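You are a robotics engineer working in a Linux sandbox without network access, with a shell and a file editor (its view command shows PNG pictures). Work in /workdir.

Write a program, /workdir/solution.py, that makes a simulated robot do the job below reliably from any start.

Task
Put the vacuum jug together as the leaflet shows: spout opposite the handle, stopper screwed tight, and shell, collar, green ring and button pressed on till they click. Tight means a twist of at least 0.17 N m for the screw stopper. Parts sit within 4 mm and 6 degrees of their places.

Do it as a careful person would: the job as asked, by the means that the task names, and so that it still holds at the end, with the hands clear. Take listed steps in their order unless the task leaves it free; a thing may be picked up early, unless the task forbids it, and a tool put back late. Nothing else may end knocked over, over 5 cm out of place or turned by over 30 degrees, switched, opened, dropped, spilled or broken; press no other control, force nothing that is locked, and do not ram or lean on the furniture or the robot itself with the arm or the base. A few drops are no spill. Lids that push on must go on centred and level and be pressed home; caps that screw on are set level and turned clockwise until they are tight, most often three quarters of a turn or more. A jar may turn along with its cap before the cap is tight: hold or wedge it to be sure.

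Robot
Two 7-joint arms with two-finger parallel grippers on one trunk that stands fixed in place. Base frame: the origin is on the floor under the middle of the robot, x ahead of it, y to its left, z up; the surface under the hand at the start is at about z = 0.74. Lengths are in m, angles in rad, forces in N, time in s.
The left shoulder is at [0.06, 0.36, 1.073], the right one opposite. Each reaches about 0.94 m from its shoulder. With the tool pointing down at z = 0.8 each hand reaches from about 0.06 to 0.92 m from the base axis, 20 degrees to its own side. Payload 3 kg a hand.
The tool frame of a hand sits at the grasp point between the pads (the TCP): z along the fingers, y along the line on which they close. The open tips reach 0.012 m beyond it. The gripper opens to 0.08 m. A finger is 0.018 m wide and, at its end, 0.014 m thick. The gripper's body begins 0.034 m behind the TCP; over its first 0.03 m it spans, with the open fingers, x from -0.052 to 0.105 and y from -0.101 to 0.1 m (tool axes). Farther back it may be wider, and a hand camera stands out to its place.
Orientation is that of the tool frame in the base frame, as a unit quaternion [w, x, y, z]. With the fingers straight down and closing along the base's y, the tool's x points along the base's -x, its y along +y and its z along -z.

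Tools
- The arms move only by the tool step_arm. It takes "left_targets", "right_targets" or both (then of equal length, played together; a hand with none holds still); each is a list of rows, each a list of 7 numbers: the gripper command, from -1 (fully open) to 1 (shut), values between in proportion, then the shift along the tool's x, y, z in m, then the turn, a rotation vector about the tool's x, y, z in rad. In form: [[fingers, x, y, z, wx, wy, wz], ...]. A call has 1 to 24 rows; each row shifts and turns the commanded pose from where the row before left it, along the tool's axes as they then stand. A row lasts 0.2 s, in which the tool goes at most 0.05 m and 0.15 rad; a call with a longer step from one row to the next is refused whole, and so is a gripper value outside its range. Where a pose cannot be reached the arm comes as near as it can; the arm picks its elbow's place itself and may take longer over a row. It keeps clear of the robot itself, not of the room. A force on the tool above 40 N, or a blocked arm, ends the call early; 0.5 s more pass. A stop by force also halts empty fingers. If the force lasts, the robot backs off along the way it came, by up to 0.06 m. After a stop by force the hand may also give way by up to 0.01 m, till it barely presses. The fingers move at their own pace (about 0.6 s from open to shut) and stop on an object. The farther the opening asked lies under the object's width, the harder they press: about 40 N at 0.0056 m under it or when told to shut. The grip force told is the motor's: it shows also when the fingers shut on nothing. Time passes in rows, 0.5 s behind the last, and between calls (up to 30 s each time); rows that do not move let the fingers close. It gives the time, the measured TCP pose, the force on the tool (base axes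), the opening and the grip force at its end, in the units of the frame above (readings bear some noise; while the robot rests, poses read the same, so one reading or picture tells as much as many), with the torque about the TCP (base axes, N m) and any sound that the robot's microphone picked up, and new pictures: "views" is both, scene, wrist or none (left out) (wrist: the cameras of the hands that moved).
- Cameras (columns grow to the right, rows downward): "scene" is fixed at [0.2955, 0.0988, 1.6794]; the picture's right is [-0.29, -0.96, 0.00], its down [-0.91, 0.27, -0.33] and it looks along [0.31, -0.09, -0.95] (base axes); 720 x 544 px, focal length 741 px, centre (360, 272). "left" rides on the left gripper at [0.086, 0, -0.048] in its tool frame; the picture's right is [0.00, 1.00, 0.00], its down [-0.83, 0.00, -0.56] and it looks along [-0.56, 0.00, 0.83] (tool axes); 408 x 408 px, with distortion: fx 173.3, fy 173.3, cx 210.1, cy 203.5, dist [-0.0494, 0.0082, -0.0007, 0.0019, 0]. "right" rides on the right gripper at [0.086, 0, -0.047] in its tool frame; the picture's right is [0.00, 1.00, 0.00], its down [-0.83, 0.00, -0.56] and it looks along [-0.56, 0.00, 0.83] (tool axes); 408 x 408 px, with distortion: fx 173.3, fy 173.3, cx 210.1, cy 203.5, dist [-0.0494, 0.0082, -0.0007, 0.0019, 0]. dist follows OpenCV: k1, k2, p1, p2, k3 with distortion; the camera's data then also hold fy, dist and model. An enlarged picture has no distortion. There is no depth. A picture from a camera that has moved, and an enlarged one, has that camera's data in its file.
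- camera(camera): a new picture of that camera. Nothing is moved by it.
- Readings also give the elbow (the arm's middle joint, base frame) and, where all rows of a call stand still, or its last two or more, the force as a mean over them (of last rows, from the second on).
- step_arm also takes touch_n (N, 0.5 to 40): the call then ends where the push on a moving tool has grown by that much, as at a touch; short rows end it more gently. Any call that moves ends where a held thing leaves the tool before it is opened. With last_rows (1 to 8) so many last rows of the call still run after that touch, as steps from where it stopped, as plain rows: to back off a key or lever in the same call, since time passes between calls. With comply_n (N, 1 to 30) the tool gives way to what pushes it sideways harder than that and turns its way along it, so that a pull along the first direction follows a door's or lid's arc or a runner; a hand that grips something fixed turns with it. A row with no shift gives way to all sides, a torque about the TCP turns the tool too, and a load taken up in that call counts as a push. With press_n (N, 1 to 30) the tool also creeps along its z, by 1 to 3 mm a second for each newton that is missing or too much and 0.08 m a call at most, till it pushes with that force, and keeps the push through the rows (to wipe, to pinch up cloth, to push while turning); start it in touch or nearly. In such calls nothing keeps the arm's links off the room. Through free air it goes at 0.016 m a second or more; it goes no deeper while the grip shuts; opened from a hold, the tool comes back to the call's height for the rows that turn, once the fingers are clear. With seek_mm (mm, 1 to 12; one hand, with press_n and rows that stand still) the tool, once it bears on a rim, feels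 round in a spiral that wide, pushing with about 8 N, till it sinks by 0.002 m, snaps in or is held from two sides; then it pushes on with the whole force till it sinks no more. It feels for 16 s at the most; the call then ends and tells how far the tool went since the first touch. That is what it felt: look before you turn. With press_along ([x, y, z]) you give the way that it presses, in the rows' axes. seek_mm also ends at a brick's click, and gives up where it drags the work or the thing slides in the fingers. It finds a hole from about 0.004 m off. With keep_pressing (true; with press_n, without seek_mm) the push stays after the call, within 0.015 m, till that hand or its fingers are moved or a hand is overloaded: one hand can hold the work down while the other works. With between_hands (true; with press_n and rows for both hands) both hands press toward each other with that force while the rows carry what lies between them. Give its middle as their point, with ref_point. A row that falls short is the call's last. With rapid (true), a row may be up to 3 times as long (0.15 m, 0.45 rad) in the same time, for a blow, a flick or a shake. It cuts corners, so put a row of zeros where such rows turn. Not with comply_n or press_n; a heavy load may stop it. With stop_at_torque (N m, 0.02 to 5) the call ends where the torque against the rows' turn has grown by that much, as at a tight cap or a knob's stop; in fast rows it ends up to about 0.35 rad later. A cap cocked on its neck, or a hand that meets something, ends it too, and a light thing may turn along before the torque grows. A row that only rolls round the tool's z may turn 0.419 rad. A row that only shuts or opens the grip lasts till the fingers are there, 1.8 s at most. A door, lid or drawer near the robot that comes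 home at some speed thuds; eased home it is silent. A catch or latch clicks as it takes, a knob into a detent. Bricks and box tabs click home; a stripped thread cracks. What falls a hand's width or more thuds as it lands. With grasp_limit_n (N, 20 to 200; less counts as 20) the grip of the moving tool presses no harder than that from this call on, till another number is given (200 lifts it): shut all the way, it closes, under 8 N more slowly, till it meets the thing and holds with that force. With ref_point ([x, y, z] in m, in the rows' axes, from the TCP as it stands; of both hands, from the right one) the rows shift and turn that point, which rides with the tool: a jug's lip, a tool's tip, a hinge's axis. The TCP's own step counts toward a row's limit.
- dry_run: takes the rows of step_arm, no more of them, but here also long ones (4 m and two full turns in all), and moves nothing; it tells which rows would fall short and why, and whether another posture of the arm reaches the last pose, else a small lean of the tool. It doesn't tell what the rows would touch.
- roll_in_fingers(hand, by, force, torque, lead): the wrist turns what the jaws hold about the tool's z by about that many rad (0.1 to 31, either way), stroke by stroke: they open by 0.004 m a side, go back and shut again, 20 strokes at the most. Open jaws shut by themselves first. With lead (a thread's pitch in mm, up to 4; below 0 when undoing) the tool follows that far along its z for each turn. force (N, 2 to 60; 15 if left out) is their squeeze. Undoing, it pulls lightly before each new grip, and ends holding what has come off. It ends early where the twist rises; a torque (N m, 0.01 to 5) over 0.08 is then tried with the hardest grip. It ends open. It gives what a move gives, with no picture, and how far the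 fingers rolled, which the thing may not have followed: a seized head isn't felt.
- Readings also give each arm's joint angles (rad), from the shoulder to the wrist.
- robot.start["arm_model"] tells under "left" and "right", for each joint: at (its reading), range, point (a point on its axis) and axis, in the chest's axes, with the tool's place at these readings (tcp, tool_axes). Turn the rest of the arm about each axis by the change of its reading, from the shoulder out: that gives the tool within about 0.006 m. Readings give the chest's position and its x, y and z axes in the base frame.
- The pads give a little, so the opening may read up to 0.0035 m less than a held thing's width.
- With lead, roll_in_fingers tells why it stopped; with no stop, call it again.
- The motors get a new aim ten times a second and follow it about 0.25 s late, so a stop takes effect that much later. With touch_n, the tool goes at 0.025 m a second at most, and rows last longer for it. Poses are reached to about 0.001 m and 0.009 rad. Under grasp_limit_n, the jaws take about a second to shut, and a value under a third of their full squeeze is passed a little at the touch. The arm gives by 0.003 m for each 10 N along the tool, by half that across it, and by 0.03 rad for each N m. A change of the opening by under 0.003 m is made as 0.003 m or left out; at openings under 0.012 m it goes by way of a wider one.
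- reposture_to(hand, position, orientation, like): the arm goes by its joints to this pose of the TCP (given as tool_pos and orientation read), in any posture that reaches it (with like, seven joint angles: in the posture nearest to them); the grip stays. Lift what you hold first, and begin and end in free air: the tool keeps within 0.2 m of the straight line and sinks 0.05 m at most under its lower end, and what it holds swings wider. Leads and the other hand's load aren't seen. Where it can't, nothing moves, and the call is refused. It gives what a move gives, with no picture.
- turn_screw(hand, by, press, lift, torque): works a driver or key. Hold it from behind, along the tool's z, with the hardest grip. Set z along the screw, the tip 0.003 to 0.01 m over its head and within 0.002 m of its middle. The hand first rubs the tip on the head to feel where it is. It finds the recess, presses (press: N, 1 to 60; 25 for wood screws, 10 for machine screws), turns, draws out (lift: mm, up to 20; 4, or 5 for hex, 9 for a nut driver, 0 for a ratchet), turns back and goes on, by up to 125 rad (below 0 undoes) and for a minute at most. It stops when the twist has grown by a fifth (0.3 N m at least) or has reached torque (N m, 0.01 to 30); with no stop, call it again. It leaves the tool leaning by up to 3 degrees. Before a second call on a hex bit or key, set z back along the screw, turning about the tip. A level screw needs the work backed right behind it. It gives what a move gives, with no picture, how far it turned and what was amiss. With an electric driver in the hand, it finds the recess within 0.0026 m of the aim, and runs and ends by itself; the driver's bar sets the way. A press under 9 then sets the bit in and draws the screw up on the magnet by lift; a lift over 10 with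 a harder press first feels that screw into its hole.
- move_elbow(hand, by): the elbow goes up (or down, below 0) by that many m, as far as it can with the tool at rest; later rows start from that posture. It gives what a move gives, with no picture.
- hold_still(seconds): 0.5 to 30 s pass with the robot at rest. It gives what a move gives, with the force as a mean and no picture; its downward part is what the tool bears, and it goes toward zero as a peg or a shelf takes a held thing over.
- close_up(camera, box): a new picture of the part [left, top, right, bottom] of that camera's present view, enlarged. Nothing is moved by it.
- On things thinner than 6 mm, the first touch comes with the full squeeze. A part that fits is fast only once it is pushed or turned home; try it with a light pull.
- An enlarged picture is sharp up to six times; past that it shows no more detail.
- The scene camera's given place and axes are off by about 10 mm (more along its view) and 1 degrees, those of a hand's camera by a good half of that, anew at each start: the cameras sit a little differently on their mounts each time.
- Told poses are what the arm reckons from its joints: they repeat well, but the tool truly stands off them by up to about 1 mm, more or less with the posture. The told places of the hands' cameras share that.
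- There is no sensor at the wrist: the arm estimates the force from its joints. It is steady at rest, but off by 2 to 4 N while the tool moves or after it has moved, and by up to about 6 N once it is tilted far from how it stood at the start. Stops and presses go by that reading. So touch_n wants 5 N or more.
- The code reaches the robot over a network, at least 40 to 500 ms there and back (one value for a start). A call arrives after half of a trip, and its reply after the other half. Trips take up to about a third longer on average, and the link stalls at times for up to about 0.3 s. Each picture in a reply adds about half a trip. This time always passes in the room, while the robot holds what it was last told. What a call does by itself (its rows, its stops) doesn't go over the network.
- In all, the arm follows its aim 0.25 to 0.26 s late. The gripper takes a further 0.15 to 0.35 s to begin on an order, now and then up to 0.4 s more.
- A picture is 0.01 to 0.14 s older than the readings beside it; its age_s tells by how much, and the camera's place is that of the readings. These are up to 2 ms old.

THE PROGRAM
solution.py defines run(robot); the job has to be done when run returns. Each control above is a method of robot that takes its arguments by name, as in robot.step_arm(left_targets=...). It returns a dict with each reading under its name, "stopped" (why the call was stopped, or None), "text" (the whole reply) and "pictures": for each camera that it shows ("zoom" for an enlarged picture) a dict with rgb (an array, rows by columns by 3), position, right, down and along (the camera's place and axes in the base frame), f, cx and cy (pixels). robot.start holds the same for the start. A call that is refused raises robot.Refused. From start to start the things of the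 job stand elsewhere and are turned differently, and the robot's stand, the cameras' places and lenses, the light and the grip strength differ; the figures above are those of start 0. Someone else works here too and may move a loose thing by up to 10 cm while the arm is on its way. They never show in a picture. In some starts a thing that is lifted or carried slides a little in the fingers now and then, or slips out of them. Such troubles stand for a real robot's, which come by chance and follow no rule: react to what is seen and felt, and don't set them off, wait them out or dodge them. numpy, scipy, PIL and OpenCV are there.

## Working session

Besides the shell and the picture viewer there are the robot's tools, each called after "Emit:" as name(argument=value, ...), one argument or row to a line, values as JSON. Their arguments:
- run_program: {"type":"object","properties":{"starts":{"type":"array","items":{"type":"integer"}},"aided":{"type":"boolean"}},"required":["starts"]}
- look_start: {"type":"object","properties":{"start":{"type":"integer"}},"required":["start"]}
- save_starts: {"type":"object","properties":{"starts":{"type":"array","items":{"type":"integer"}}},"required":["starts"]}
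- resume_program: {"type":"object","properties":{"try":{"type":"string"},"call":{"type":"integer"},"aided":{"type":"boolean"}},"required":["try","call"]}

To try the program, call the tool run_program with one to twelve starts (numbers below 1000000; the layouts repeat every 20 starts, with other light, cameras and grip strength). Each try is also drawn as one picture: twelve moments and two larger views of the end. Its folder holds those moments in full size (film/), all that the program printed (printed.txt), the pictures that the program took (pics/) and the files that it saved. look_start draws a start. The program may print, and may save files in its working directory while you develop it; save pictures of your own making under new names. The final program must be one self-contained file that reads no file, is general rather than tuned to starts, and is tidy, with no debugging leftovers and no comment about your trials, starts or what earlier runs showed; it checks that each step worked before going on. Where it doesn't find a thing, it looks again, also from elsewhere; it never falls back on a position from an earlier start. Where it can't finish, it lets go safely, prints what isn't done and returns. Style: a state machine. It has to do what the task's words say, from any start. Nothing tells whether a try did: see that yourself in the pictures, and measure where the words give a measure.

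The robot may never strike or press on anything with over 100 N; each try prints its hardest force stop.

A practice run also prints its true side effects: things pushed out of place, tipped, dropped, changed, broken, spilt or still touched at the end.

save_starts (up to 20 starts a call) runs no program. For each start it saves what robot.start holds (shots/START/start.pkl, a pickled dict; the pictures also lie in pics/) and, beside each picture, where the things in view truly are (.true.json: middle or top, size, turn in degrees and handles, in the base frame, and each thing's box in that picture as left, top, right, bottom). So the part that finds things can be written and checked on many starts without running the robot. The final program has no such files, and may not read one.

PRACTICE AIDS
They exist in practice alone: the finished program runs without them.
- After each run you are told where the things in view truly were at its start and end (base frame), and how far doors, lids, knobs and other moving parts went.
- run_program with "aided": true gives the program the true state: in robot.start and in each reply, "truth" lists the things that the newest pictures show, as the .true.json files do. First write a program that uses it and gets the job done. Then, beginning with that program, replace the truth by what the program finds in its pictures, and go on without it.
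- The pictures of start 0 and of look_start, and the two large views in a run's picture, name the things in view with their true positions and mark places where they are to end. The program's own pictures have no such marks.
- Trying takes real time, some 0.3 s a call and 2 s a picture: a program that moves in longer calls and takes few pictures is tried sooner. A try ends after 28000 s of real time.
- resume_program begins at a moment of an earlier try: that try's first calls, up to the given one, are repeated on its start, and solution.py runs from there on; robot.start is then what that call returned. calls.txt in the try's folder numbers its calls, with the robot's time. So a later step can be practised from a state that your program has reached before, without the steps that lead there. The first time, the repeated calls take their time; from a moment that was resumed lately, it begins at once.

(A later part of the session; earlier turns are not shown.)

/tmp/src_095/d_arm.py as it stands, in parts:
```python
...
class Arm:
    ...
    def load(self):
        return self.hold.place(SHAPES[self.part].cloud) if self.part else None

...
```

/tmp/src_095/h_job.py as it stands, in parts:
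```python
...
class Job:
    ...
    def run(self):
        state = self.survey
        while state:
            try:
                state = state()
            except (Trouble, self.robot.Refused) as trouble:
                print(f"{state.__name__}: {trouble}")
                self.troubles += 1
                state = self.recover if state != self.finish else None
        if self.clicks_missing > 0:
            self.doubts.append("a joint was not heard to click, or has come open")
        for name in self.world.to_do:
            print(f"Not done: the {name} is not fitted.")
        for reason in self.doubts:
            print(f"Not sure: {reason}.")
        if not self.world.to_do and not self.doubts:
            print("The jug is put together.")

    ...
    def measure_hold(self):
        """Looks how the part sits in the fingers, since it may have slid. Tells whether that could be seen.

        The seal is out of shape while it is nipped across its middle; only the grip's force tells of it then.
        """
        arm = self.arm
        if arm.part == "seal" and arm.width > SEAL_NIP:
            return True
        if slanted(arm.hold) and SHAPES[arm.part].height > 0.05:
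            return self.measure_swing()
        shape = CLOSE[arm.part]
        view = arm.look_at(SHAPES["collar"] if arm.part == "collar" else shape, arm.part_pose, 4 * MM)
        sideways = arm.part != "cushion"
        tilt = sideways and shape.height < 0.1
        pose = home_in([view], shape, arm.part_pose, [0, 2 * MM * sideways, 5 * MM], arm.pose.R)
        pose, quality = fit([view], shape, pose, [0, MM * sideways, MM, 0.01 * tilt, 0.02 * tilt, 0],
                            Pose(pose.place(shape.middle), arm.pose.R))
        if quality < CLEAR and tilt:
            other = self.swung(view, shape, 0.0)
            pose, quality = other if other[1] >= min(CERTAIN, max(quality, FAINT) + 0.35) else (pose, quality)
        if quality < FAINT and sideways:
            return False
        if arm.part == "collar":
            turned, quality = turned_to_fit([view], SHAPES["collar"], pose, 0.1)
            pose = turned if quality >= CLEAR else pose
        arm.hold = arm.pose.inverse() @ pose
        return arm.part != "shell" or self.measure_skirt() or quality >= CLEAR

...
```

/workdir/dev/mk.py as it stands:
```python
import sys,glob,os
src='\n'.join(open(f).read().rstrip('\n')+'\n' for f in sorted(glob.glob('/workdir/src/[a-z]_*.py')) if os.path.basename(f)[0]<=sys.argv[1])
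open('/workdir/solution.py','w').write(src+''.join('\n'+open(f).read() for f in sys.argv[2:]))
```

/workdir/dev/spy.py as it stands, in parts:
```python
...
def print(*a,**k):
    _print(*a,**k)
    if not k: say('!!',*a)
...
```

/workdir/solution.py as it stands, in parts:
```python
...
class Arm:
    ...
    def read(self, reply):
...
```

View /workdir/runs/095_start405/film.png

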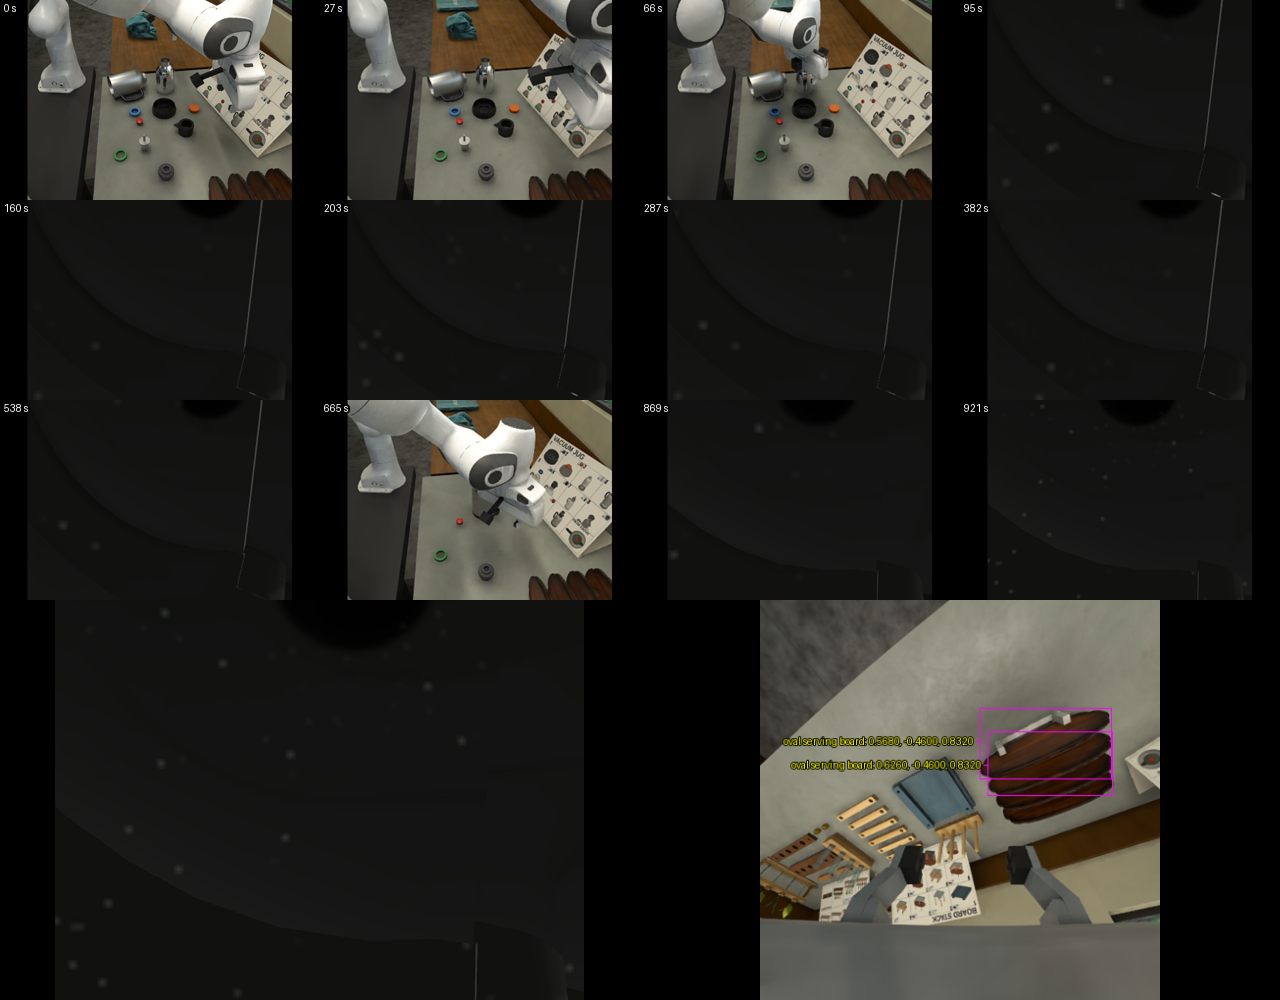

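```bash
cd /workdir && python3 dev/mk.py h dev/spy.py
```

```text
(no output)
```

Emit:
run_program(
  starts=[405],
)

```text
start 405: the program ran to its end; ended at 885 s after 572 calls; force stops 0; side effects: none; picture: runs/096_start405/film.png
truly, at the start (base frame, m): jug foot middle [0.491, 0.087, 0.757], turned 1.0 degrees; liner cushion middle [0.622, 0.073, 0.748], turned 16.0 degrees; mirrored flask liner middle [0.518, 0.235, 0.822], turned 73.0 degrees; neck seal middle [0.365, 0.09, 0.747], turned -3.0 degrees; tea leaf basket middle [0.39, -0.106, 0.781], turned -142.0 degrees; steel jug shell middle [0.352, 0.226, 0.781], turned 108.0 degrees; spout collar middle [0.547, -0.042, 0.763], turned -179.0 degrees; screw stopper middle [0.449, -0.221, 0.762], turned 120.0 degrees; marker ring middle [0.301, -0.122, 0.745], turned -171.0 degrees; pouring button middle [0.381, 0.026, 0.751], turned 70.0 degrees; jug leaflet middle [0.82, 0.029, 0.873], turned -75.0 degrees; oval serving board middle [0.626, -0.46, 0.832], turned -90.0 degrees; oval serving board middle [0.568, -0.46, 0.832], turned -90.0 degrees; oval serving board middle [0.684, -0.46, 0.832], turned -90.0 degrees; oval serving board middle [0.742, -0.46, 0.832], turned -90.0 degrees; board holder middle [0.654, -0.46, 0.777], turned -90.0 degrees
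truly, at the end (base frame, m): jug foot middle [0.492, 0.085, 0.757], turned -21.0 degrees; steel jug shell middle [0.504, 0.107, 0.84], turned -118.0 degrees; spout collar middle [0.488, 0.076, 0.934], turned -114.0 degrees; screw stopper middle [0.492, 0.085, 0.96], turned 117.0 degrees; marker ring middle [0.492, 0.085, 0.98], turned -165.0 degrees; pouring button middle [0.492, 0.085, 0.984], turned 16.0 degrees; oval serving board middle [0.568, -0.46, 0.832], turned -90.0 degrees; oval serving board middle [0.626, -0.46, 0.832], turned -90.0 degrees
insert: the shell does not go in
aim: the ring has left the fingers
The jug is put together.
calls 572 MB 307
```

```bash
cd /workdir && awk '/approach.*shell.*fits/,/approach.*basket/' runs/096_start405/log.txt | cut -c1-200; ls runs/096_start405/pics | head -5; cat runs/096_start405/pics/000_scene.json | head -c 600; python3 - <<'E'
import pickle,numpy as np,glob,json
J=pickle.load(open('/workdir/runs/096_start405/joints.pkl','rb'))
for h in('left','right'):
    print(h,[j for j in J if j[1]==h][-1])
for f in sorted(glob.glob('/workdir/shots/*/pics/*scene.json')):
    print(f.split('/')[3],np.round(json.load(open(f))['position'],2),end='; ')
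E
```

```text
approach c152 t248 shell left fits gap 30 lean 0.00
   measure shell [-1.6  1.8 -0.7] z-0.7 tilt 0.000 q 0.98 0.98 0.85 0.98 0.81 v54
   descend 34.9 short 0.1 F0.6
   hold [ 0.  -0.7 -0.4] [-4.5  7.  -0. ] w51.5 q 0.69 0.87 0.93 v56
carry c163 t263
aim c164 t263 shell left fits gap 30 lean 0.01
   measure liner [ 1.8 -0.  -0.9] z20.1 tilt 0.000 q 0.89 0.89 v57
sleeve c168 t274
   hold [ 0.  -0.1  0.1] [-0.   0.2 -0. ] w51.5 q 0.94 0.83 0.83 v59
   descend 130.0 short -0.1 F-2.7
   hold [ 0.  0. -0.] [ 0.1  0.6 -0. ] w51.5 q 0.95 0.91 0.92 v61
insert c176 t286
   hold [-0. -0.  0.] [-0.2 -0.4  0. ] w51.5 q 0.95 0.87 0.87 v63
   hold [ 0.  0. -0.] [-0.  0. -0.] w51.5 q 0.95 0.86 0.86 v65
   hold [0. 0. 0.] [ 0.1  0.  -0. ] w51.5 q 0.95 0.86 0.86 v67
   hold [ 0. -0.  0.] [ 0.  0. -0.] w51.5 q 0.95 0.90 0.90 v69
   lined [ 0.2  0.8 -0.3] [-1.5 -6.3]
      # 189 touch z200.9 F-1.1 w51.5
      # 190 touch z200.8 F-0.5 w51.5
   descend 21.7 short 18.7 F-0.5
      # 191 ['the left tool went since the first touch: [-0.0005, -0.0022, -0.0009]'] z199.4 F7.3 w51.2
      # 193 touch z199.7 F1.3 w51.2
   descend 17.3 short 17.6 F1.3
!! insert: the shell does not go in
recover c193 t319
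carry c195 t323
aim c196 t323 shell left fits gap 30 lean 0.01
   measure liner [ 0.  -2.1 -1.1] z19.9 tilt 0.000 q 0.86 0.86 v70
sleeve c198 t326
   hold [-0.  -0.  -0.6] [ 4.  -1.5 -0. ] w51.2 q 0.84 0.81 0.82 v72
   descend 130.0 short -0.2 F-1.8
   hold [0. 0. 0.] [-0.1  0.6 -0. ] w51.2 q 0.95 0.95 0.95 v74
insert c206 t338
   hold [-0. -0. -0.] [ 0.1 -0.3  0. ] w51.2 q 0.95 0.89 0.89 v76
   hold [-0.  0. -0.] [-0.1 -0.1  0. ] w51.2 q 0.94 0.88 0.88 v78
   lined [ 1.3 -0.4  0.2] [-6.6  1.3]
   descend 21.6 short 2.0 F7.5
press c214 t348
      # 220 ['heard: snap'] z182.6 F21.0 w51.2
   push 7 dz -0.9 1 F12.2
   letgo calls 2 w59.0 of 52.0
inspect c223 t358
   measure shell [-1.5 -1.7 -3.1] z15.9 tilt 0.016 q 0.80 0.80 0.69 0.61 0.89 v80
   yaw shell -95.8 d9.2 q 0.90 v81
choose c228 t362
approach c228 t362 seal left fits gap 16 lean 0.00
   measure seal [ 0.6  1.2 -0.7] z-0.7 tilt 0.000 q 0.96 0.96 0.85 0.95 0.88 v83
   descend 35.4 short 0.3 F0.2
   hold [-0.  -0.5 -1.3] [1.8 0.5 0. ] w11.7 q 0.75 v84
carry c238 t376
aim c239 t376 seal left fits gap 30 lean 0.00
   measure liner [ 0.4  1.8 -0.4] z20.6 tilt 0.000 q 0.88 0.88 0.61 0.88 0.78 v86
insert c243 t385
   hold [-0.   0.4 -0.1] [-13.3   0.4   0. ] w11.4 q 0.67 v87
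   hold [-0.  0. -0.] [-1.5 -0.1 -0. ] w11.4 q 0.68 v88
   hold [-0.   0.  -0.1] [-2.8 -4.6  0. ] w11.4 q 0.70 v89
   lined [-0.   0.3  0.7] [-1.2  5.1]
   descend 10.9 short 1.6 F5.5
release c251 t394
   letgo calls 2 w20.5 of 13.2
inspect c253 t397
   measure seal [ 0.4 -0.4 -3.7] z178.3 tilt 0.007 q 0.89 0.89 0.69 0.89 0.92 v91
   yaw shell -95.5 d0.3 q 0.91 0.91 v94
choose c261 t404
approach c261 t404 collar right fits gap 25 lean 0.00
   measure collar [-0.1  1.1 -0.8] z-0.8 tilt 0.000 q 0.86 0.86 0.65 0.87 0.76 v96
   yaw collar -179.7 d0.3 q 0.94 0.94 v99
   descend 35.1 short 0.1 F0.8
   hold [-0.  -0.   0.2] [ 0.   1.6 -2. ] w58.5 q 0.69 0.76 v100
carry c280 t433
aim c281 t433 collar right fits gap 30 lean 0.00
   measure seal [-0.9  0.4  0.2] z179.2 tilt 0.000 q 0.93 0.93 0.76 0.92 0.75 v102
insert c285 t442
   hold [0. 0. 1.] [  4.8  -0.7 -67.6] w57.7 q 0.68 0.52 v103
   lined [-0.1  0.1 -0.9] [ 2.7 -2.8]
      # 288 touch z212.1 F-1.2 w57.7
      # 289 touch z207.7 F0.2 w57.7
   descend 28.1 short 2.4 F4.1
press c290 t451
      # 297 ['heard: snap'] z206.4 F20.3 w57.7
   push 8 dz -1.2 1 F11.0
   letgo calls 2 w67.6 of 60.0
inspect c300 t462
   measure collar [ 0.   1.3 -3.7] z169.3 tilt 0.003 q 0.72 0.72 0.71 0.72 0.80 v105
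   yaw shell -95.8 d-0.3 q 0.93 v106
   yaw collar -91.8 d3.7 q 0.94 v107
choose c306 t466
approach c306 t466 basket right fits gap 30 lean 0.00
000_left.json
000_left.png
000_right.json
000_right.png
000_scene.json
{"position": [0.3618, -0.6062, 1.4173], "right": [0.9894, -0.1452, 0.0], "down": [-0.0974, -0.664, -0.7414], "along": [0.1076, 0.7335, -0.6711], "f": 617.7, "cx": 360.0, "cy": 272.0, "age_s": 0.045}left (572, 'left', [0.4486, 0.6004, 1.1996], [-0.002, -0.25, 0.968, 0.001], [0.0257, 0.374, 1.398], [-0.243, -0.339, -0.264, 2.086, -0.093, 1.388, 0.03])
right (531, 'right', [0.4467, -0.5998, 1.1956], [-0.001, 0.25, 0.968, 0.001], [0.0202, -0.379, 1.397], [-0.185, -0.353, -0.316, 2.105, -0.106, 1.377, 0.044])
0 [0.3  0.1  1.68]; 1 [ 0.04 -0.6   1.39]; 10 [-0.15  0.33  1.9 ]; 11 [ 0.19 -0.62  1.39]; 12 [ 0.08 -0.61  1.33]; 13 [ 0.14 -0.05  1.75]; 14 [0.15 0.02 1.73]; 15 [0.29 0.18 1.7 ]; 16 [0.5  0.78 1.41]; 17 [0.37 0.09 1.72]; 18 [ 0.07 -0.67  1.32]; 19 [0.12 1.04 1.27]; 2 [0.35 0.1  1.75]; 3 [-0.33  1.74  2.16]; 4 [0.28 0.02 1.74]; 5 [ 0.19 -0.59  1.37]; 6 [0.21 0.11 1.71]; 7 [0.35 0.57 1.31]; 8 [ 0.3  -0.65  1.44]; 9 [0.23 0.06 1.75]; 
```

```bash
cd /workdir && python3 - <<'E'
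import glob,re,numpy as np
rows=[];fin=[]
for f in sorted(glob.glob('runs/0[6-9]*/log.txt')):
    cur=None;hs=[];sh=None
    for l in open(f):
        m=re.match(r'approach c\d+ t\d+ (\w+)',l)
        if m: cur=m.group(1);hs=[]
        if cur=='collar':
            m=re.match(r'\s+hold \[(.*?)\] \[(.*?)\] w[\d.]+ q (.*) v(\d+)',l)
            if m: hs.append((float(m.group(2).split()[2]),float(m.group(3).split()[-1])))
            m=re.match(r'\s+yaw shell (\S+)',l)
            if m: sh=float(m.group(1))
            m=re.match(r'\s+yaw collar (\S+)',l)
            if m and sh is not None and hs:
                e=(float(m.group(1))-sh+180)%360-180;fin.append(e);rows+=hs
                if abs(e)>1.8 or any(abs(h[0])>25 for h in hs): print(f[5:17],'err %.1f'%e,' '.join('%.0f/%.2f'%h for h in hs))
                sh=None
r=np.array(rows);print(len(fin),np.std(fin))
for lo,hi in((0,.45),(.45,.55),(.55,.65),(.65,.75),(.75,1.1)):
    k=(r[:,1]>=lo)&(r[:,1]<hi);print(lo,hi,k.sum(),'rms %.1f max %.1f'%(np.sqrt(np.mean(r[k,0]**2)),np.abs(r[k,0]).max()))
E
```

```text
068_start144 err 2.4 4/0.65 -0/0.67 0/0.70 -0/0.64 -0/0.69
068_start146 err 2.2 -4/0.59 0/0.66 -0/0.66 0/0.65 -0/0.70 0/0.68
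078_start169 err 1.8 4/0.97 0/0.92 0/0.94
082_start236 err 0.1 -1/0.48 -41/0.46 1/0.47
096_start405 err 4.0 -2/0.76 -68/0.52
43 0.9690617029371829
0 0.45 31 rms 0.0 max 0.0
0.45 0.55 19 rms 18.3 max 67.6
0.55 0.65 23 rms 2.9 max 7.0
0.65 0.75 43 rms 1.3 max 5.2
0.75 1.1 51 rms 2.4 max 8.4
```

```bash
cd /workdir && for r in 06 07 08 09; do echo "$r: $(ls -d runs/${r}?_* | wc -l) runs"; cat runs/${r}?_*/printed.txt | grep -v "^calls" | sed 's/the \(cushion\|liner\|seal\|collar\|basket\|stopper\|ring\|button\) has left/X has left/' | sort | uniq -c | sort -rn | head -12; done; grep -l "does not go in" runs/0[6-9]*/printed.txt | while read f; do echo $f $(grep "does not go in" $f | awk '{print $3}'); done; grep -n "def descend" -A22 src/d_arm.py;  grep -n "def settle" -A22 src/d_arm.py
```

```text
06: 19 runs
     16 choose: there is no room to get at the liner
     14 locate: the jug is not to be seen
     11 choose: there is no room to get at the basket
      8 The jug is put together.
      4 Traceback (most recent call last):
      4 Not done: the ring is not fitted.
      4 Not done: the button is not fitted.
      3 locate the seal is not to be seen
      3 failed ['ring', 1.5, 0.1] TypeError('cannot unpack non-iterable NoneType object')
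      3 failed ['cushion', 1.5, 0.1] TypeError('cannot unpack non-iterable NoneType object')
      3 failed ['collar', 1.45, 0.1] TypeError('cannot unpack non-iterable NoneType object')
      3 examine what was taken for the seal is something else
07: 13 runs
     13 recover: the right arm did not get where it was sent
      8 locate the ring is not to be seen
      8 examine what was taken for the collar is something else
      5 The jug is put together.
      4 aim: X has left the fingers
      2 approach: the shell is no longer where it was
      2 aim: there is no free way for the right arm
      2 [0.8223, 0.2732, 0.7586] [-0.9, -0.1, 0.9]
      2 Traceback (most recent call last):
      2 SystemError: too many
      2 Not sure: a joint was not heard to click, or has come open.
      2   File "solution.py", line 2234, in until
08: 48 runs
     44 The jug is put together.
     13 locate: the seal is not to be seen
     13 locate: the button is not to be seen
     11 aim: X has left the fingers
      6 approach: the liner is no longer where it was
      3 sleeve: the shell does not sit right in the fingers
      3 pick: the shell has left the fingers
      2 pick: X has left the fingers
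      2 approach: the button is no longer where it was
      2 aim: the shell has left the fingers
      2 Not done: the stopper is not fitted.
      2 Not done: the seal is not fitted.
09: 17 runs
     28 examine: the cushion is not where it was thought to be
     14 examine: the basket is not where it was thought to be
     13 locate: the jug is not to be seen
     13 insert: X has left the fingers
     12 examine: the right arm did not get where it was sent
     11 examine: the button is not where it was thought to be
     10 The jug is put together.
      9 locate: the button is not to be seen
      7 Not done: the button is not fitted.
      5 inspect: the cushion is not to be seen in the jug
      5 approach: the button is no longer where it was
      5 Not done: the stopper is not fitted.
runs/082_start237/printed.txt shell
runs/095_start405/printed.txt shell shell shell
runs/096_start405/printed.txt shell
197:    def descend(self, depth, step):
198-        """Feels its way straight down. Tells how far short of the depth a touch has stopped it."""
199-        goal = self.pose.p[2] - depth
200-        while self.pose.p[2] > goal + MM:
201-            before = self.pose.p[2]
202-            self.play(self.rows([self.pose.at_height(goal)], step)[:self.MOST_ROWS], touch_n=6)
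203-            if self.leaning or before - self.pose.p[2] < 1.5 * MM:
204-                break
205-            step = min(step, 1.5 * MM) if self.stopped else step
206-        return self.pose.p[2] - goal
207-
208-    def set_fingers(self, opening):
209-        self.fingers = float(np.clip(1 - 2 * opening / self.WIDEST, -1, 1))
210-
211-    def grip(self, opening, **options):
212-        self.set_fingers(opening)
213-        self.play([self.row()], **options)
214-
215-    def view(self, picture):
216-        """A picture of this arm's camera. It also tells the tool's pose more finely than the readings."""
217-        view = View(picture, self.camera, self.opening)
218-        if self.camera.calibrated:
219-            self.bias = self.bias + view.tool.p - self.pose.p
191:    def settle(self, goal):
192-        """Corrects what a contact or the joints' friction has left of an error in the pose."""
193-        for _ in range(3):
194-            if np.linalg.norm(self.pose.p - goal.p) > 0.6 * MM:
195-                self.move(goal)
196-
197-    def descend(self, depth, step):
198-        """Feels its way straight down. Tells how far short of the depth a touch has stopped it."""
199-        goal = self.pose.p[2] - depth
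200-        while self.pose.p[2] > goal + MM:
201-            before = self.pose.p[2]
202-            self.play(self.rows([self.pose.at_height(goal)], step)[:self.MOST_ROWS], touch_n=6)
203-            if self.leaning or before - self.pose.p[2] < 1.5 * MM:
204-                break
205-            step = min(step, 1.5 * MM) if self.stopped else step
206-        return self.pose.p[2] - goal
207-
208-    def set_fingers(self, opening):
209-        self.fingers = float(np.clip(1 - 2 * opening / self.WIDEST, -1, 1))
210-
211-    def grip(self, opening, **options):
212-        self.set_fingers(opening)
213-        self.play([self.row()], **options)
```

```bash
cd /workdir && sed -i 's/pose = turned if quality >= CLEAR else pose/pose = turned if quality >= CONVINCING else pose/' src/h_job.py && grep -n "CONVINCING" src/h_job.py && python3 dev/mk.py h && cp solution.py /tmp/final_097.py && cat src/a_base.py src/d_arm.py src/e_room.py
```

```text
10:FAINT, PLAIN, CLEAR, CONVINCING, CERTAIN = 0.22, 0.35, 0.45, 0.55, 0.75
202:            pose = turned if quality >= CONVINCING else pose
410:        if quality < (CONVINCING if on_jug else CLEAR):
"""Assembles the vacuum jug.

The parts are found with the hand cameras by matching their known shapes. A state
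machine then takes them through the leaflet's steps and checks each one.
Lengths are in m and angles in rad, save for the outlines of the parts (mm).
"""
import copy
import itertools
from collections import Counter, namedtuple

import cv2
import numpy as np
from scipy.optimize import least_squares
from scipy.spatial import cKDTree
from scipy.spatial.transform import Rotation

MM = 0.001
TABLE_Z = 0.74
UP = np.array([0.0, 0.0, 1.0])
STANDING, LYING, UPSIDE_DOWN = "standing", "lying", "upside down"


class Trouble(Exception):
    """A step cannot go on as it was planned."""


# ---------------------------------------------------------------- geometry

def turn(vector):
    return Rotation.from_rotvec(vector).as_matrix()


def turn_z(angle):
    return turn(angle * UP)


def turn_of(matrix):
    return Rotation.from_matrix(matrix).as_rotvec()


def unit(vector):
    return vector / np.maximum(np.linalg.norm(vector, axis=-1, keepdims=True), 1e-12)


def wrap(angle):
    return (angle + np.pi) % (2 * np.pi) - np.pi


def bearing(vector):
    return float(np.arctan2(vector[1], vector[0]))


def heading(angle):
    return np.array([np.cos(angle), np.sin(angle), 0.0])


def angles(count):
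    return np.arange(count) * 2 * np.pi / count


def turn_between(a, b):
    """The least turn that takes direction a to direction b."""
    normal = np.cross(a, b)
    return turn(unit(normal) * np.arctan2(np.linalg.norm(normal), a @ b))


def apart(a, b):
    """Distance of two points as seen from above."""
    return float(np.hypot(a[0] - b[0], a[1] - b[1]))


class Pose:
    def __init__(self, p=(0, 0, 0), R=np.eye(3)):
        self.p = np.array(p, float)
        self.R = np.array(R, float)

    def __matmul__(self, other):
        return Pose(self.p + self.R @ other.p, self.R @ other.R)

    def inverse(self):
        return Pose(-self.R.T @ self.p, self.R.T)

    def place(self, points):
        return np.asarray(points) @ self.R.T + self.p

    def local(self, points):
        return (np.asarray(points) - self.p) @ self.R

    def raised(self, by):
        return Pose(self.p + by * UP, self.R)

    def at_height(self, z):
        return self.raised(z - self.p[2])

    def turned(self, by):
        return Pose(self.p, self.R @ turn_z(by))

    @property
    def axis(self):
        return self.R[:, 2]

    @property
    def yaw(self):
        return bearing(self.R[:, 0])

    @property
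    def tilt(self):
        return float(np.arccos(np.clip(self.axis[2], -1, 1)))

    @property
    def stance(self):
        return STANDING if self.tilt < 0.6 else LYING if self.tilt < 2.6 else UPSIDE_DOWN


def upright(p, yaw=0.0):
    return Pose(p, turn_z(yaw))


def tool_down(p, yaw, pitch=0.0):
    """Tool pose with the fingers down and the hand camera facing along yaw."""
    return Pose(p, turn_z(yaw) @ np.diag([-1.0, 1.0, -1.0]) @ turn([0, pitch, 0]))


def facing(tool):
    return bearing(tool.R[:, 1]) - np.pi / 2

# ---------------------------------------------------------------- the arms

class Camera:
    """A hand camera: where it is told to sit on the tool, and the correction to that."""

    def __init__(self, picture, tool):
        self.fix = Pose()
        self.mount = Pose()
        self.calibrated = False
        self.lens = View(picture, self, 0.0)
        self.mount = tool.inverse() @ self.lens.told

    def frame(self, tool, points):
        """The square of the picture that shows these points, as far as it can."""
        pixels = self.lens.project(points, tool @ self.mount @ self.fix)
        size = min(self.lens.clear.shape)
        low, high = np.clip(pixels.min(0), 0, size), np.clip(pixels.max(0), 0, size)
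        side = int(np.clip((high - low).max(), size / 6, size))
        left, top = np.clip((low + high - side) / 2, 0, size - side).astype(int).tolist()
        return [left, top, left + side, top + side]


class Arm:
    """An arm with its gripper and camera.

    part is the name of what it holds, width that part's width there, and hold its pose in the tool's frame.
    barred lists the tool poses to which it has failed to come down; caught tells that its joints did not let it go on.
    """
    WIDEST = 0.08
    UPPER_ARM, FOREARM, WRIST_OFFSET, HAND = 0.3266, 0.3928, 0.088, 0.207
    ELBOW_SET = 0.255
    ROLL_RANGE = (-3.648, 2.077)
    GIVE = 0.4 * MM
    MOST_ROWS = 24
    CARRYING_STEP = 0.022

    def __init__(self, robot, side):
        self.robot, self.side = robot, side
        self.sign = 1 if side == "left" else -1
        self.shoulder = np.array([0.06, 0.36 * self.sign, 1.073])
        self.fingers = -1.0
        self.part, self.width, self.hold = None, 0.0, Pose()
        self.bias = np.zeros(3)
        self.heard = Counter()
        self.barred, self.caught = [], False
        self.read(robot.start)
        self.camera = Camera(robot.start["pictures"][side], self.pose)

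    def read(self, reply):
        w, x, y, z = reply[f"{self.side}_orientation"]
        self.pose = Pose(reply[f"{self.side}_tool_pos"] + self.bias, Rotation.from_quat([x, y, z, w]).as_matrix())
        self.push = reply[f"{self.side}_force"][2]
        self.twist = reply[f"{self.side}_moment"][2]
        self.opening = reply[f"{self.side}_grip_width"]
        self.gripping = self.opening > 3 * MM and reply[f"{self.side}_grip_force"] > 1
        self.joints = reply[f"{self.side}_joint angles"]
        self.elbow = np.array(reply[f"{self.side}_elbow"])
        self.stopped = reply["stopped"]
        self.leaning = "leant" in reply.get("text", "") or "blocked" in str(self.stopped)
        self.heard.update(str(reply.get("heard")).split(", "))
        self.time = reply["t"]

    @property
    def part_pose(self):
        return self.pose @ self.hold

    @property
    def load(self):
        return self.hold.place(SHAPES[self.part].cloud) if self.part else None

    @property
    def spread(self):
        """The opening that the fingers have or are on their way to."""
        return max(self.opening, (1 - self.fingers) * self.WIDEST / 2)

    @property
    def press_way(self):
        """The way (tool axes) to press straight down; the arm gives outward under the load."""
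        return (0.2 * heading(bearing(self.shoulder - self.pose.p)) - UP) @ self.pose.R

    def posture(self, tool):
        """Where the raised elbow and the wrist are for a tool pose, and the angle of the last joint."""
        root, elbow = tool.p - self.HAND * tool.axis, self.shoulder + self.UPPER_ARM * UP
        for _ in range(3):
            back = unit(elbow - root - (elbow - root) @ tool.axis * tool.axis)
            wrist = root + self.WRIST_OFFSET * back
            span = np.linalg.norm(wrist - self.shoulder)
            out = (wrist - self.shoulder) / span
            cosine = np.clip((self.UPPER_ARM ** 2 + span ** 2 - self.FOREARM ** 2) / (2 * span * self.UPPER_ARM), -1, 1)
            elbow = self.shoulder + self.UPPER_ARM * (cosine * out + np.sqrt(1 - cosine ** 2) * unit(UP - out[2] * out))
        middle = np.mean(self.ROLL_RANGE)
        return elbow, wrist, middle + wrap(self.sign * bearing(back @ tool.R) - middle)

    def reaches(self, tool, strictly=True):
        """Whether the arm gets there: not too far out or in, not rolled too far, the wrist not bent backward."""
        if strictly and any(apart(tool.p, pose.p) < 0.025 and np.linalg.norm(tool.R - pose.R) < 0.35
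                            for pose in self.barred):
            return False
        spare_roll, near, far, least_bend = (0.15, 0.24, 0.708, 0.22) if strictly else (0.0, 0.21, 0.714, 0.12)
        elbow, wrist, roll = self.posture(tool)
        root, other = tool.p - self.HAND * tool.axis, self.shoulder * [1, -1, 1]
        hinge = unit(np.cross(root - self.shoulder, UP))
        return (near < np.linalg.norm(wrist - self.shoulder) < far
                and min(apart(wrist, other), apart(root, other)) > near + 0.01
                and self.ROLL_RANGE[0] + spare_roll < roll < self.ROLL_RANGE[1] - spare_roll
                and tool.axis @ np.cross(unit(root - elbow), hinge) + 0.6 * abs(tool.axis @ hinge) > least_bend)

    def can_follow(self, way):
        """Asks the robot, without moving, whether the arm gets through these poses."""
        way = [self.pose, *way[::-len(way) // self.MOST_ROWS][::-1]]
        steps = [last.inverse() @ pose for last, pose in zip(way, way[1:])]
        reply = self.robot.dry_run(**{f"{self.side}_targets": [self.row(step.p, turn_of(step.R)) for step in steps]})
        return "every row is in reach" in reply["text"]

    def roll_left(self, way):
        """How far the last joint can still turn the tool clockwise (1) or anticlockwise (-1)."""
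        _, _, roll = self.posture(self.pose)
        return (roll - self.ROLL_RANGE[0] if way * self.sign > 0 else self.ROLL_RANGE[1] - roll) - 0.25

    def sweep(self, start, goal):
        """Poses from start to goal, turning the way round that the last joint allows."""
        swing = bearing(goal.p - self.shoulder) - bearing(start.p - self.shoulder)
        likely = self.sign * (self.posture(goal)[2] - self.posture(start)[2]) + swing
        spin = likely + wrap(bearing(goal.R[:, 1]) - bearing(start.R[:, 1]) - likely)
        lean = turn_of((turn_z(spin) @ start.R).T @ goal.R)
        count = int(max(np.linalg.norm(goal.p - start.p) / 0.04, np.hypot(spin, np.linalg.norm(lean)) / 0.13)) + 1
        return [Pose(start.p + share * (goal.p - start.p), turn_z(share * spin) @ start.R @ turn(share * lean))
                for share in np.arange(1, count + 1) / count]

    def row(self, shift=(0, 0, 0), spin=(0, 0, 0)):
        return [self.fingers, *map(float, shift), *map(float, spin)]

    def rows(self, way, step):
        rows, last = [], self.pose
        for pose in way:
            shift, spin = pose.p - last.p, turn_of(last.R.T @ pose.R)
            count = int(max(np.linalg.norm(shift) / step, np.linalg.norm(spin) / 0.14)) + 1
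            rows += [self.row(shift @ last.R @ turn(spin * i / count) / count, spin / count) for i in range(count)]
            last = pose
        return rows

    def play(self, rows, **options):
        self.read(self.robot.step_arm(**{f"{self.side}_targets": rows}, **options))
        if self.part and not self.gripping:
            part, self.part = self.part, None
            raise Trouble(f"the {part} has left the fingers")

    def move(self, *way, step=0.045):
        """Goes through these poses in free air; more gently with a part, which would fly on if it fell."""
        rows = self.rows(way, min(step, self.CARRYING_STEP) if self.part else step) + [self.row()]
        for first in range(0, len(rows), self.MOST_ROWS):
            batch, expected = rows[first:first + self.MOST_ROWS], self.pose
            for row in batch:
                expected = expected @ Pose(row[1:4], turn(row[4:]))
            self.play(batch)
            if self.stopped or np.linalg.norm(self.pose.p - expected.p) > 0.015:
                self.barred.append(way[-1])
                self.caught = not self.stopped
                raise Trouble(f"the {self.side} arm did not get where it was sent")

    def raise_elbow(self):
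        """Brings the elbow, which wanders on long moves, back up. Tells whether the shoulder allowed it."""
        if np.linalg.norm(self.elbow - self.posture(self.pose)[0]) > 0.03:
            self.read(self.robot.move_elbow(hand=self.side, by=0.3))
        return np.linalg.norm(self.elbow - self.posture(self.pose)[0]) < 0.06 and abs(self.joints[2]) < 1.0

    def unwind(self, goal):
        """Goes, by the joints and in free air, to the plain posture for this pose."""
        elbow, wrist, roll = self.posture(goal)
        swing, upper = bearing(wrist - self.shoulder), elbow - self.shoulder
        lean = np.arctan2(upper @ heading(swing), upper[2]) - self.ELBOW_SET
        like = [-self.sign * swing, lean, 0.0, self.joints[3], 0.0, 1.0, roll]
        x, y, z, w = Rotation.from_matrix(goal.R).as_quat().tolist()
        self.caught = False
        self.read(self.robot.reposture_to(hand=self.side, position=goal.p.tolist(), orientation=[w, x, y, z],
                                          like=[float(angle) for angle in like]))

    def free_air(self, toward):
        """A point high over the table that the arm reaches at ease."""
        return self.shoulder + 0.45 * heading(bearing(toward - self.shoulder)) + 0.157 * UP

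    def work_free(self):
        """Creeps up as far as the joints allow, and unwinds."""
        for _ in range(30):
            if self.pose.p[2] < 1.1 + (SHAPES[self.part].height if self.part else 0) and not self.stopped:
                self.play(self.rows([self.pose.raised(0.04)], 0.02))
        point = self.free_air(self.pose.p)
        self.unwind(tool_down(point, bearing(point - self.shoulder)))

    def settle(self, goal):
        """Corrects what a contact or the joints' friction has left of an error in the pose."""
        for _ in range(3):
            if np.linalg.norm(self.pose.p - goal.p) > 0.6 * MM:
                self.move(goal)

    def descend(self, depth, step):
        """Feels its way straight down. Tells how far short of the depth a touch has stopped it."""
        goal = self.pose.p[2] - depth
        while self.pose.p[2] > goal + MM:
            before = self.pose.p[2]
            self.play(self.rows([self.pose.at_height(goal)], step)[:self.MOST_ROWS], touch_n=6)
            if self.leaning or before - self.pose.p[2] < 1.5 * MM:
                break
            step = min(step, 1.5 * MM) if self.stopped else step
        return self.pose.p[2] - goal

    def set_fingers(self, opening):
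        self.fingers = float(np.clip(1 - 2 * opening / self.WIDEST, -1, 1))

    def grip(self, opening, **options):
        self.set_fingers(opening)
        self.play([self.row()], **options)

    def view(self, picture):
        """A picture of this arm's camera. It also tells the tool's pose more finely than the readings."""
        view = View(picture, self.camera, self.opening)
        if self.camera.calibrated:
            self.bias = self.bias + view.tool.p - self.pose.p
            self.pose = view.tool
        return view

    def look_around(self):
        return self.view(self.robot.camera(camera=self.side)["pictures"][self.side])

    def look_at(self, shape, pose, margin):
        """An enlarged picture of a shape and the margin round it."""
        points = pose.place(shape.extent)[:, None] + margin * np.vstack([np.eye(3), -np.eye(3)])
        box = self.camera.frame(self.pose, points.reshape(-1, 3))
        return self.view(self.robot.close_up(camera=self.side, box=box)["pictures"]["zoom"])

    def hide_part(self, view):
        if self.part:
            view.hide(self.part_pose.place(SHAPES[self.part].hull))
        return view

# ---------------------------------------------------------------- keeping clear

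HAND_BOXES = [([-0.053, -0.102, -0.16], [0.053, 0.102, -0.034]), ([0.0, -0.035, -0.12], [0.106, 0.035, -0.033])]
WRIST_RADIUS = 0.065
PLATE_OFFSET = 0.08
CAMERA_OFFSET = 0.086
AMPLE = 0.03


def distance_to_segment(points, a, b):
    share = np.clip((points - a) @ (b - a) / ((b - a) @ (b - a)), 0, 1)
    return np.linalg.norm(points - a - share[:, None] * (b - a), axis=1).min()


def clearance(arm, tool, opening, obstacles, load=None, stray=0.0):
    """The least gap between the arm at this pose and the obstacles (points); none if it touches the table.

    load: the points of a held part, in the tool's frame. stray: how far the forearm may be off its course.
    """
    boxes = HAND_BOXES + [([-0.01, -opening / 2 - 0.017, -0.012], [0.01, opening / 2 + 0.017, 0.012]),
                          ([-0.011, -opening / 2 - 0.028, -0.034], [0.011, opening / 2 + 0.028, -0.012])]
    if load is not None:
        boxes.append((load.min(0), load.max(0)))
    low, high = np.array(boxes).transpose(1, 0, 2)
    middles, halves = (low + high) / 2, (high - low) / 2
    if (tool.place(middles[:2])[:, 2] - halves[:2] @ np.abs(tool.R[2])).min() < TABLE_Z + 2 * MM:
        return 0.0
    gap, local = AMPLE, tool.local(obstacles)
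    local = local[np.all((local > low.min(0) - AMPLE) & (local < high.max(0) + AMPLE), axis=1)]
    if len(local):
        gap = min(gap, np.linalg.norm(np.maximum(np.abs(local[:, None] - middles) - halves, 0), axis=2).min())
    elbow, wrist, _ = arm.posture(tool)
    root = tool.p - arm.HAND * tool.axis
    plate = wrist + arm.sign * PLATE_OFFSET * unit(np.cross(wrist - arm.shoulder, UP))
    tall = obstacles[obstacles[:, 2] > min(root[2], wrist[2]) - WRIST_RADIUS - stray - AMPLE]
    if len(tall):
        links = [(root, wrist), (wrist, elbow), (plate, (plate + elbow) / 2)]
        gap = min(gap, *(distance_to_segment(tall, a, b) - WRIST_RADIUS - stray for a, b in links))
    return float(gap)


def descent_clearance(arm, tool, opening, obstacles, load=None):
    """The least gap on the way down to this pose; below zero if it is out of reach."""
    if not (arm.reaches(tool) and arm.reaches(tool.raised(np.clip(1.1 - tool.p[2], 0, 0.1)))):
        return -1.0
    gap = AMPLE
    for lift in (0.0, 0.03, 0.07, 0.12, 0.18):
        if gap > 0:
            gap = min(gap, clearance(arm, tool.raised(lift), opening, obstacles, load))
    return gap


def roomiest(arm, tools, opening, obstacles, load, enough):
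    """The handiest of these tool poses that has enough room, else the one with the most; and its gap.

    Poses come first from which the camera can be brought over the same spot.
    """
    def awkwardness(tool):
        overhead = Pose(tool.p - CAMERA_OFFSET * tool.R[:, 0] + 0.05 * UP, tool.R)
        return abs(arm.posture(tool)[2] + 0.3) + 10 * (not arm.reaches(overhead))

    best, best_gap = None, 0.0
    for tool in sorted(tools, key=awkwardness):
        gap = descent_clearance(arm, tool, opening, obstacles, load)
        if gap > best_gap:
            best, best_gap = tool, gap
        if gap >= enough:
            break
    return best, best_gap


def vantage(arm, point, yaw, obstacles, back, height):
    """A free tool pose that has the camera so far behind a point and at least so high over it, or None."""
    R = tool_down(point, yaw).R
    for lift in np.arange(height, max(height + 0.1, 0.42), 0.02):
        tool = Pose(point - back * heading(yaw) + lift * UP - R @ arm.camera.mount.p, R)
        if descent_clearance(arm, tool, arm.spread, obstacles, arm.load) > 0.015:
            return tool
    return None


def route(arm, goal, obstacles):
    """The lowest way up and across to over the goal that keeps well clear of everything."""
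    best, best_gap, load = None, 0.0, arm.load
    stray = min(0.2 * apart(arm.pose.p, goal.p), 0.04)
    for height in np.arange(min(arm.pose.p[2], goal.p[2]), 1.3, 0.03):
        first, last = (pose.raised(max(height - pose.p[2], 0)) for pose in (arm.pose, goal))
        across = arm.sweep(first, last)
        if not all(arm.reaches(pose, strictly=False) for pose in across):
            continue
        gap = min(clearance(arm, pose, arm.spread, obstacles, load, stray) for pose in [first, *across])
        if load is not None:
            gap = min(gap, *(pose.place(load)[:, 2].min() - TABLE_Z for pose in [first, *across]))
        if gap > best_gap + 0.002:
            best, best_gap = [first, *across], gap
        if best_gap >= 0.018:
            break
    if best is None:
        arm.barred.append(goal)
        raise Trouble(f"there is no free way for the {arm.side} arm")
    return best
```

```bash
cd /workdir && python3 - <<'E'
p='src/h_job.py';s=open(p).read()
s=s.replace("except (Trouble, self.robot.Refused) as trouble:","except (Trouble, ValueError, self.robot.Refused) as trouble:")
open(p,'w').write(s)
E
python3 dev/mk.py h && cp solution.py /tmp/final_097.py && awk 'length>120' solution.py | wc -l && md5sum solution.py
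```

```text
0
dc095ce735f8e1522e9d158cfe717680  solution.py
```

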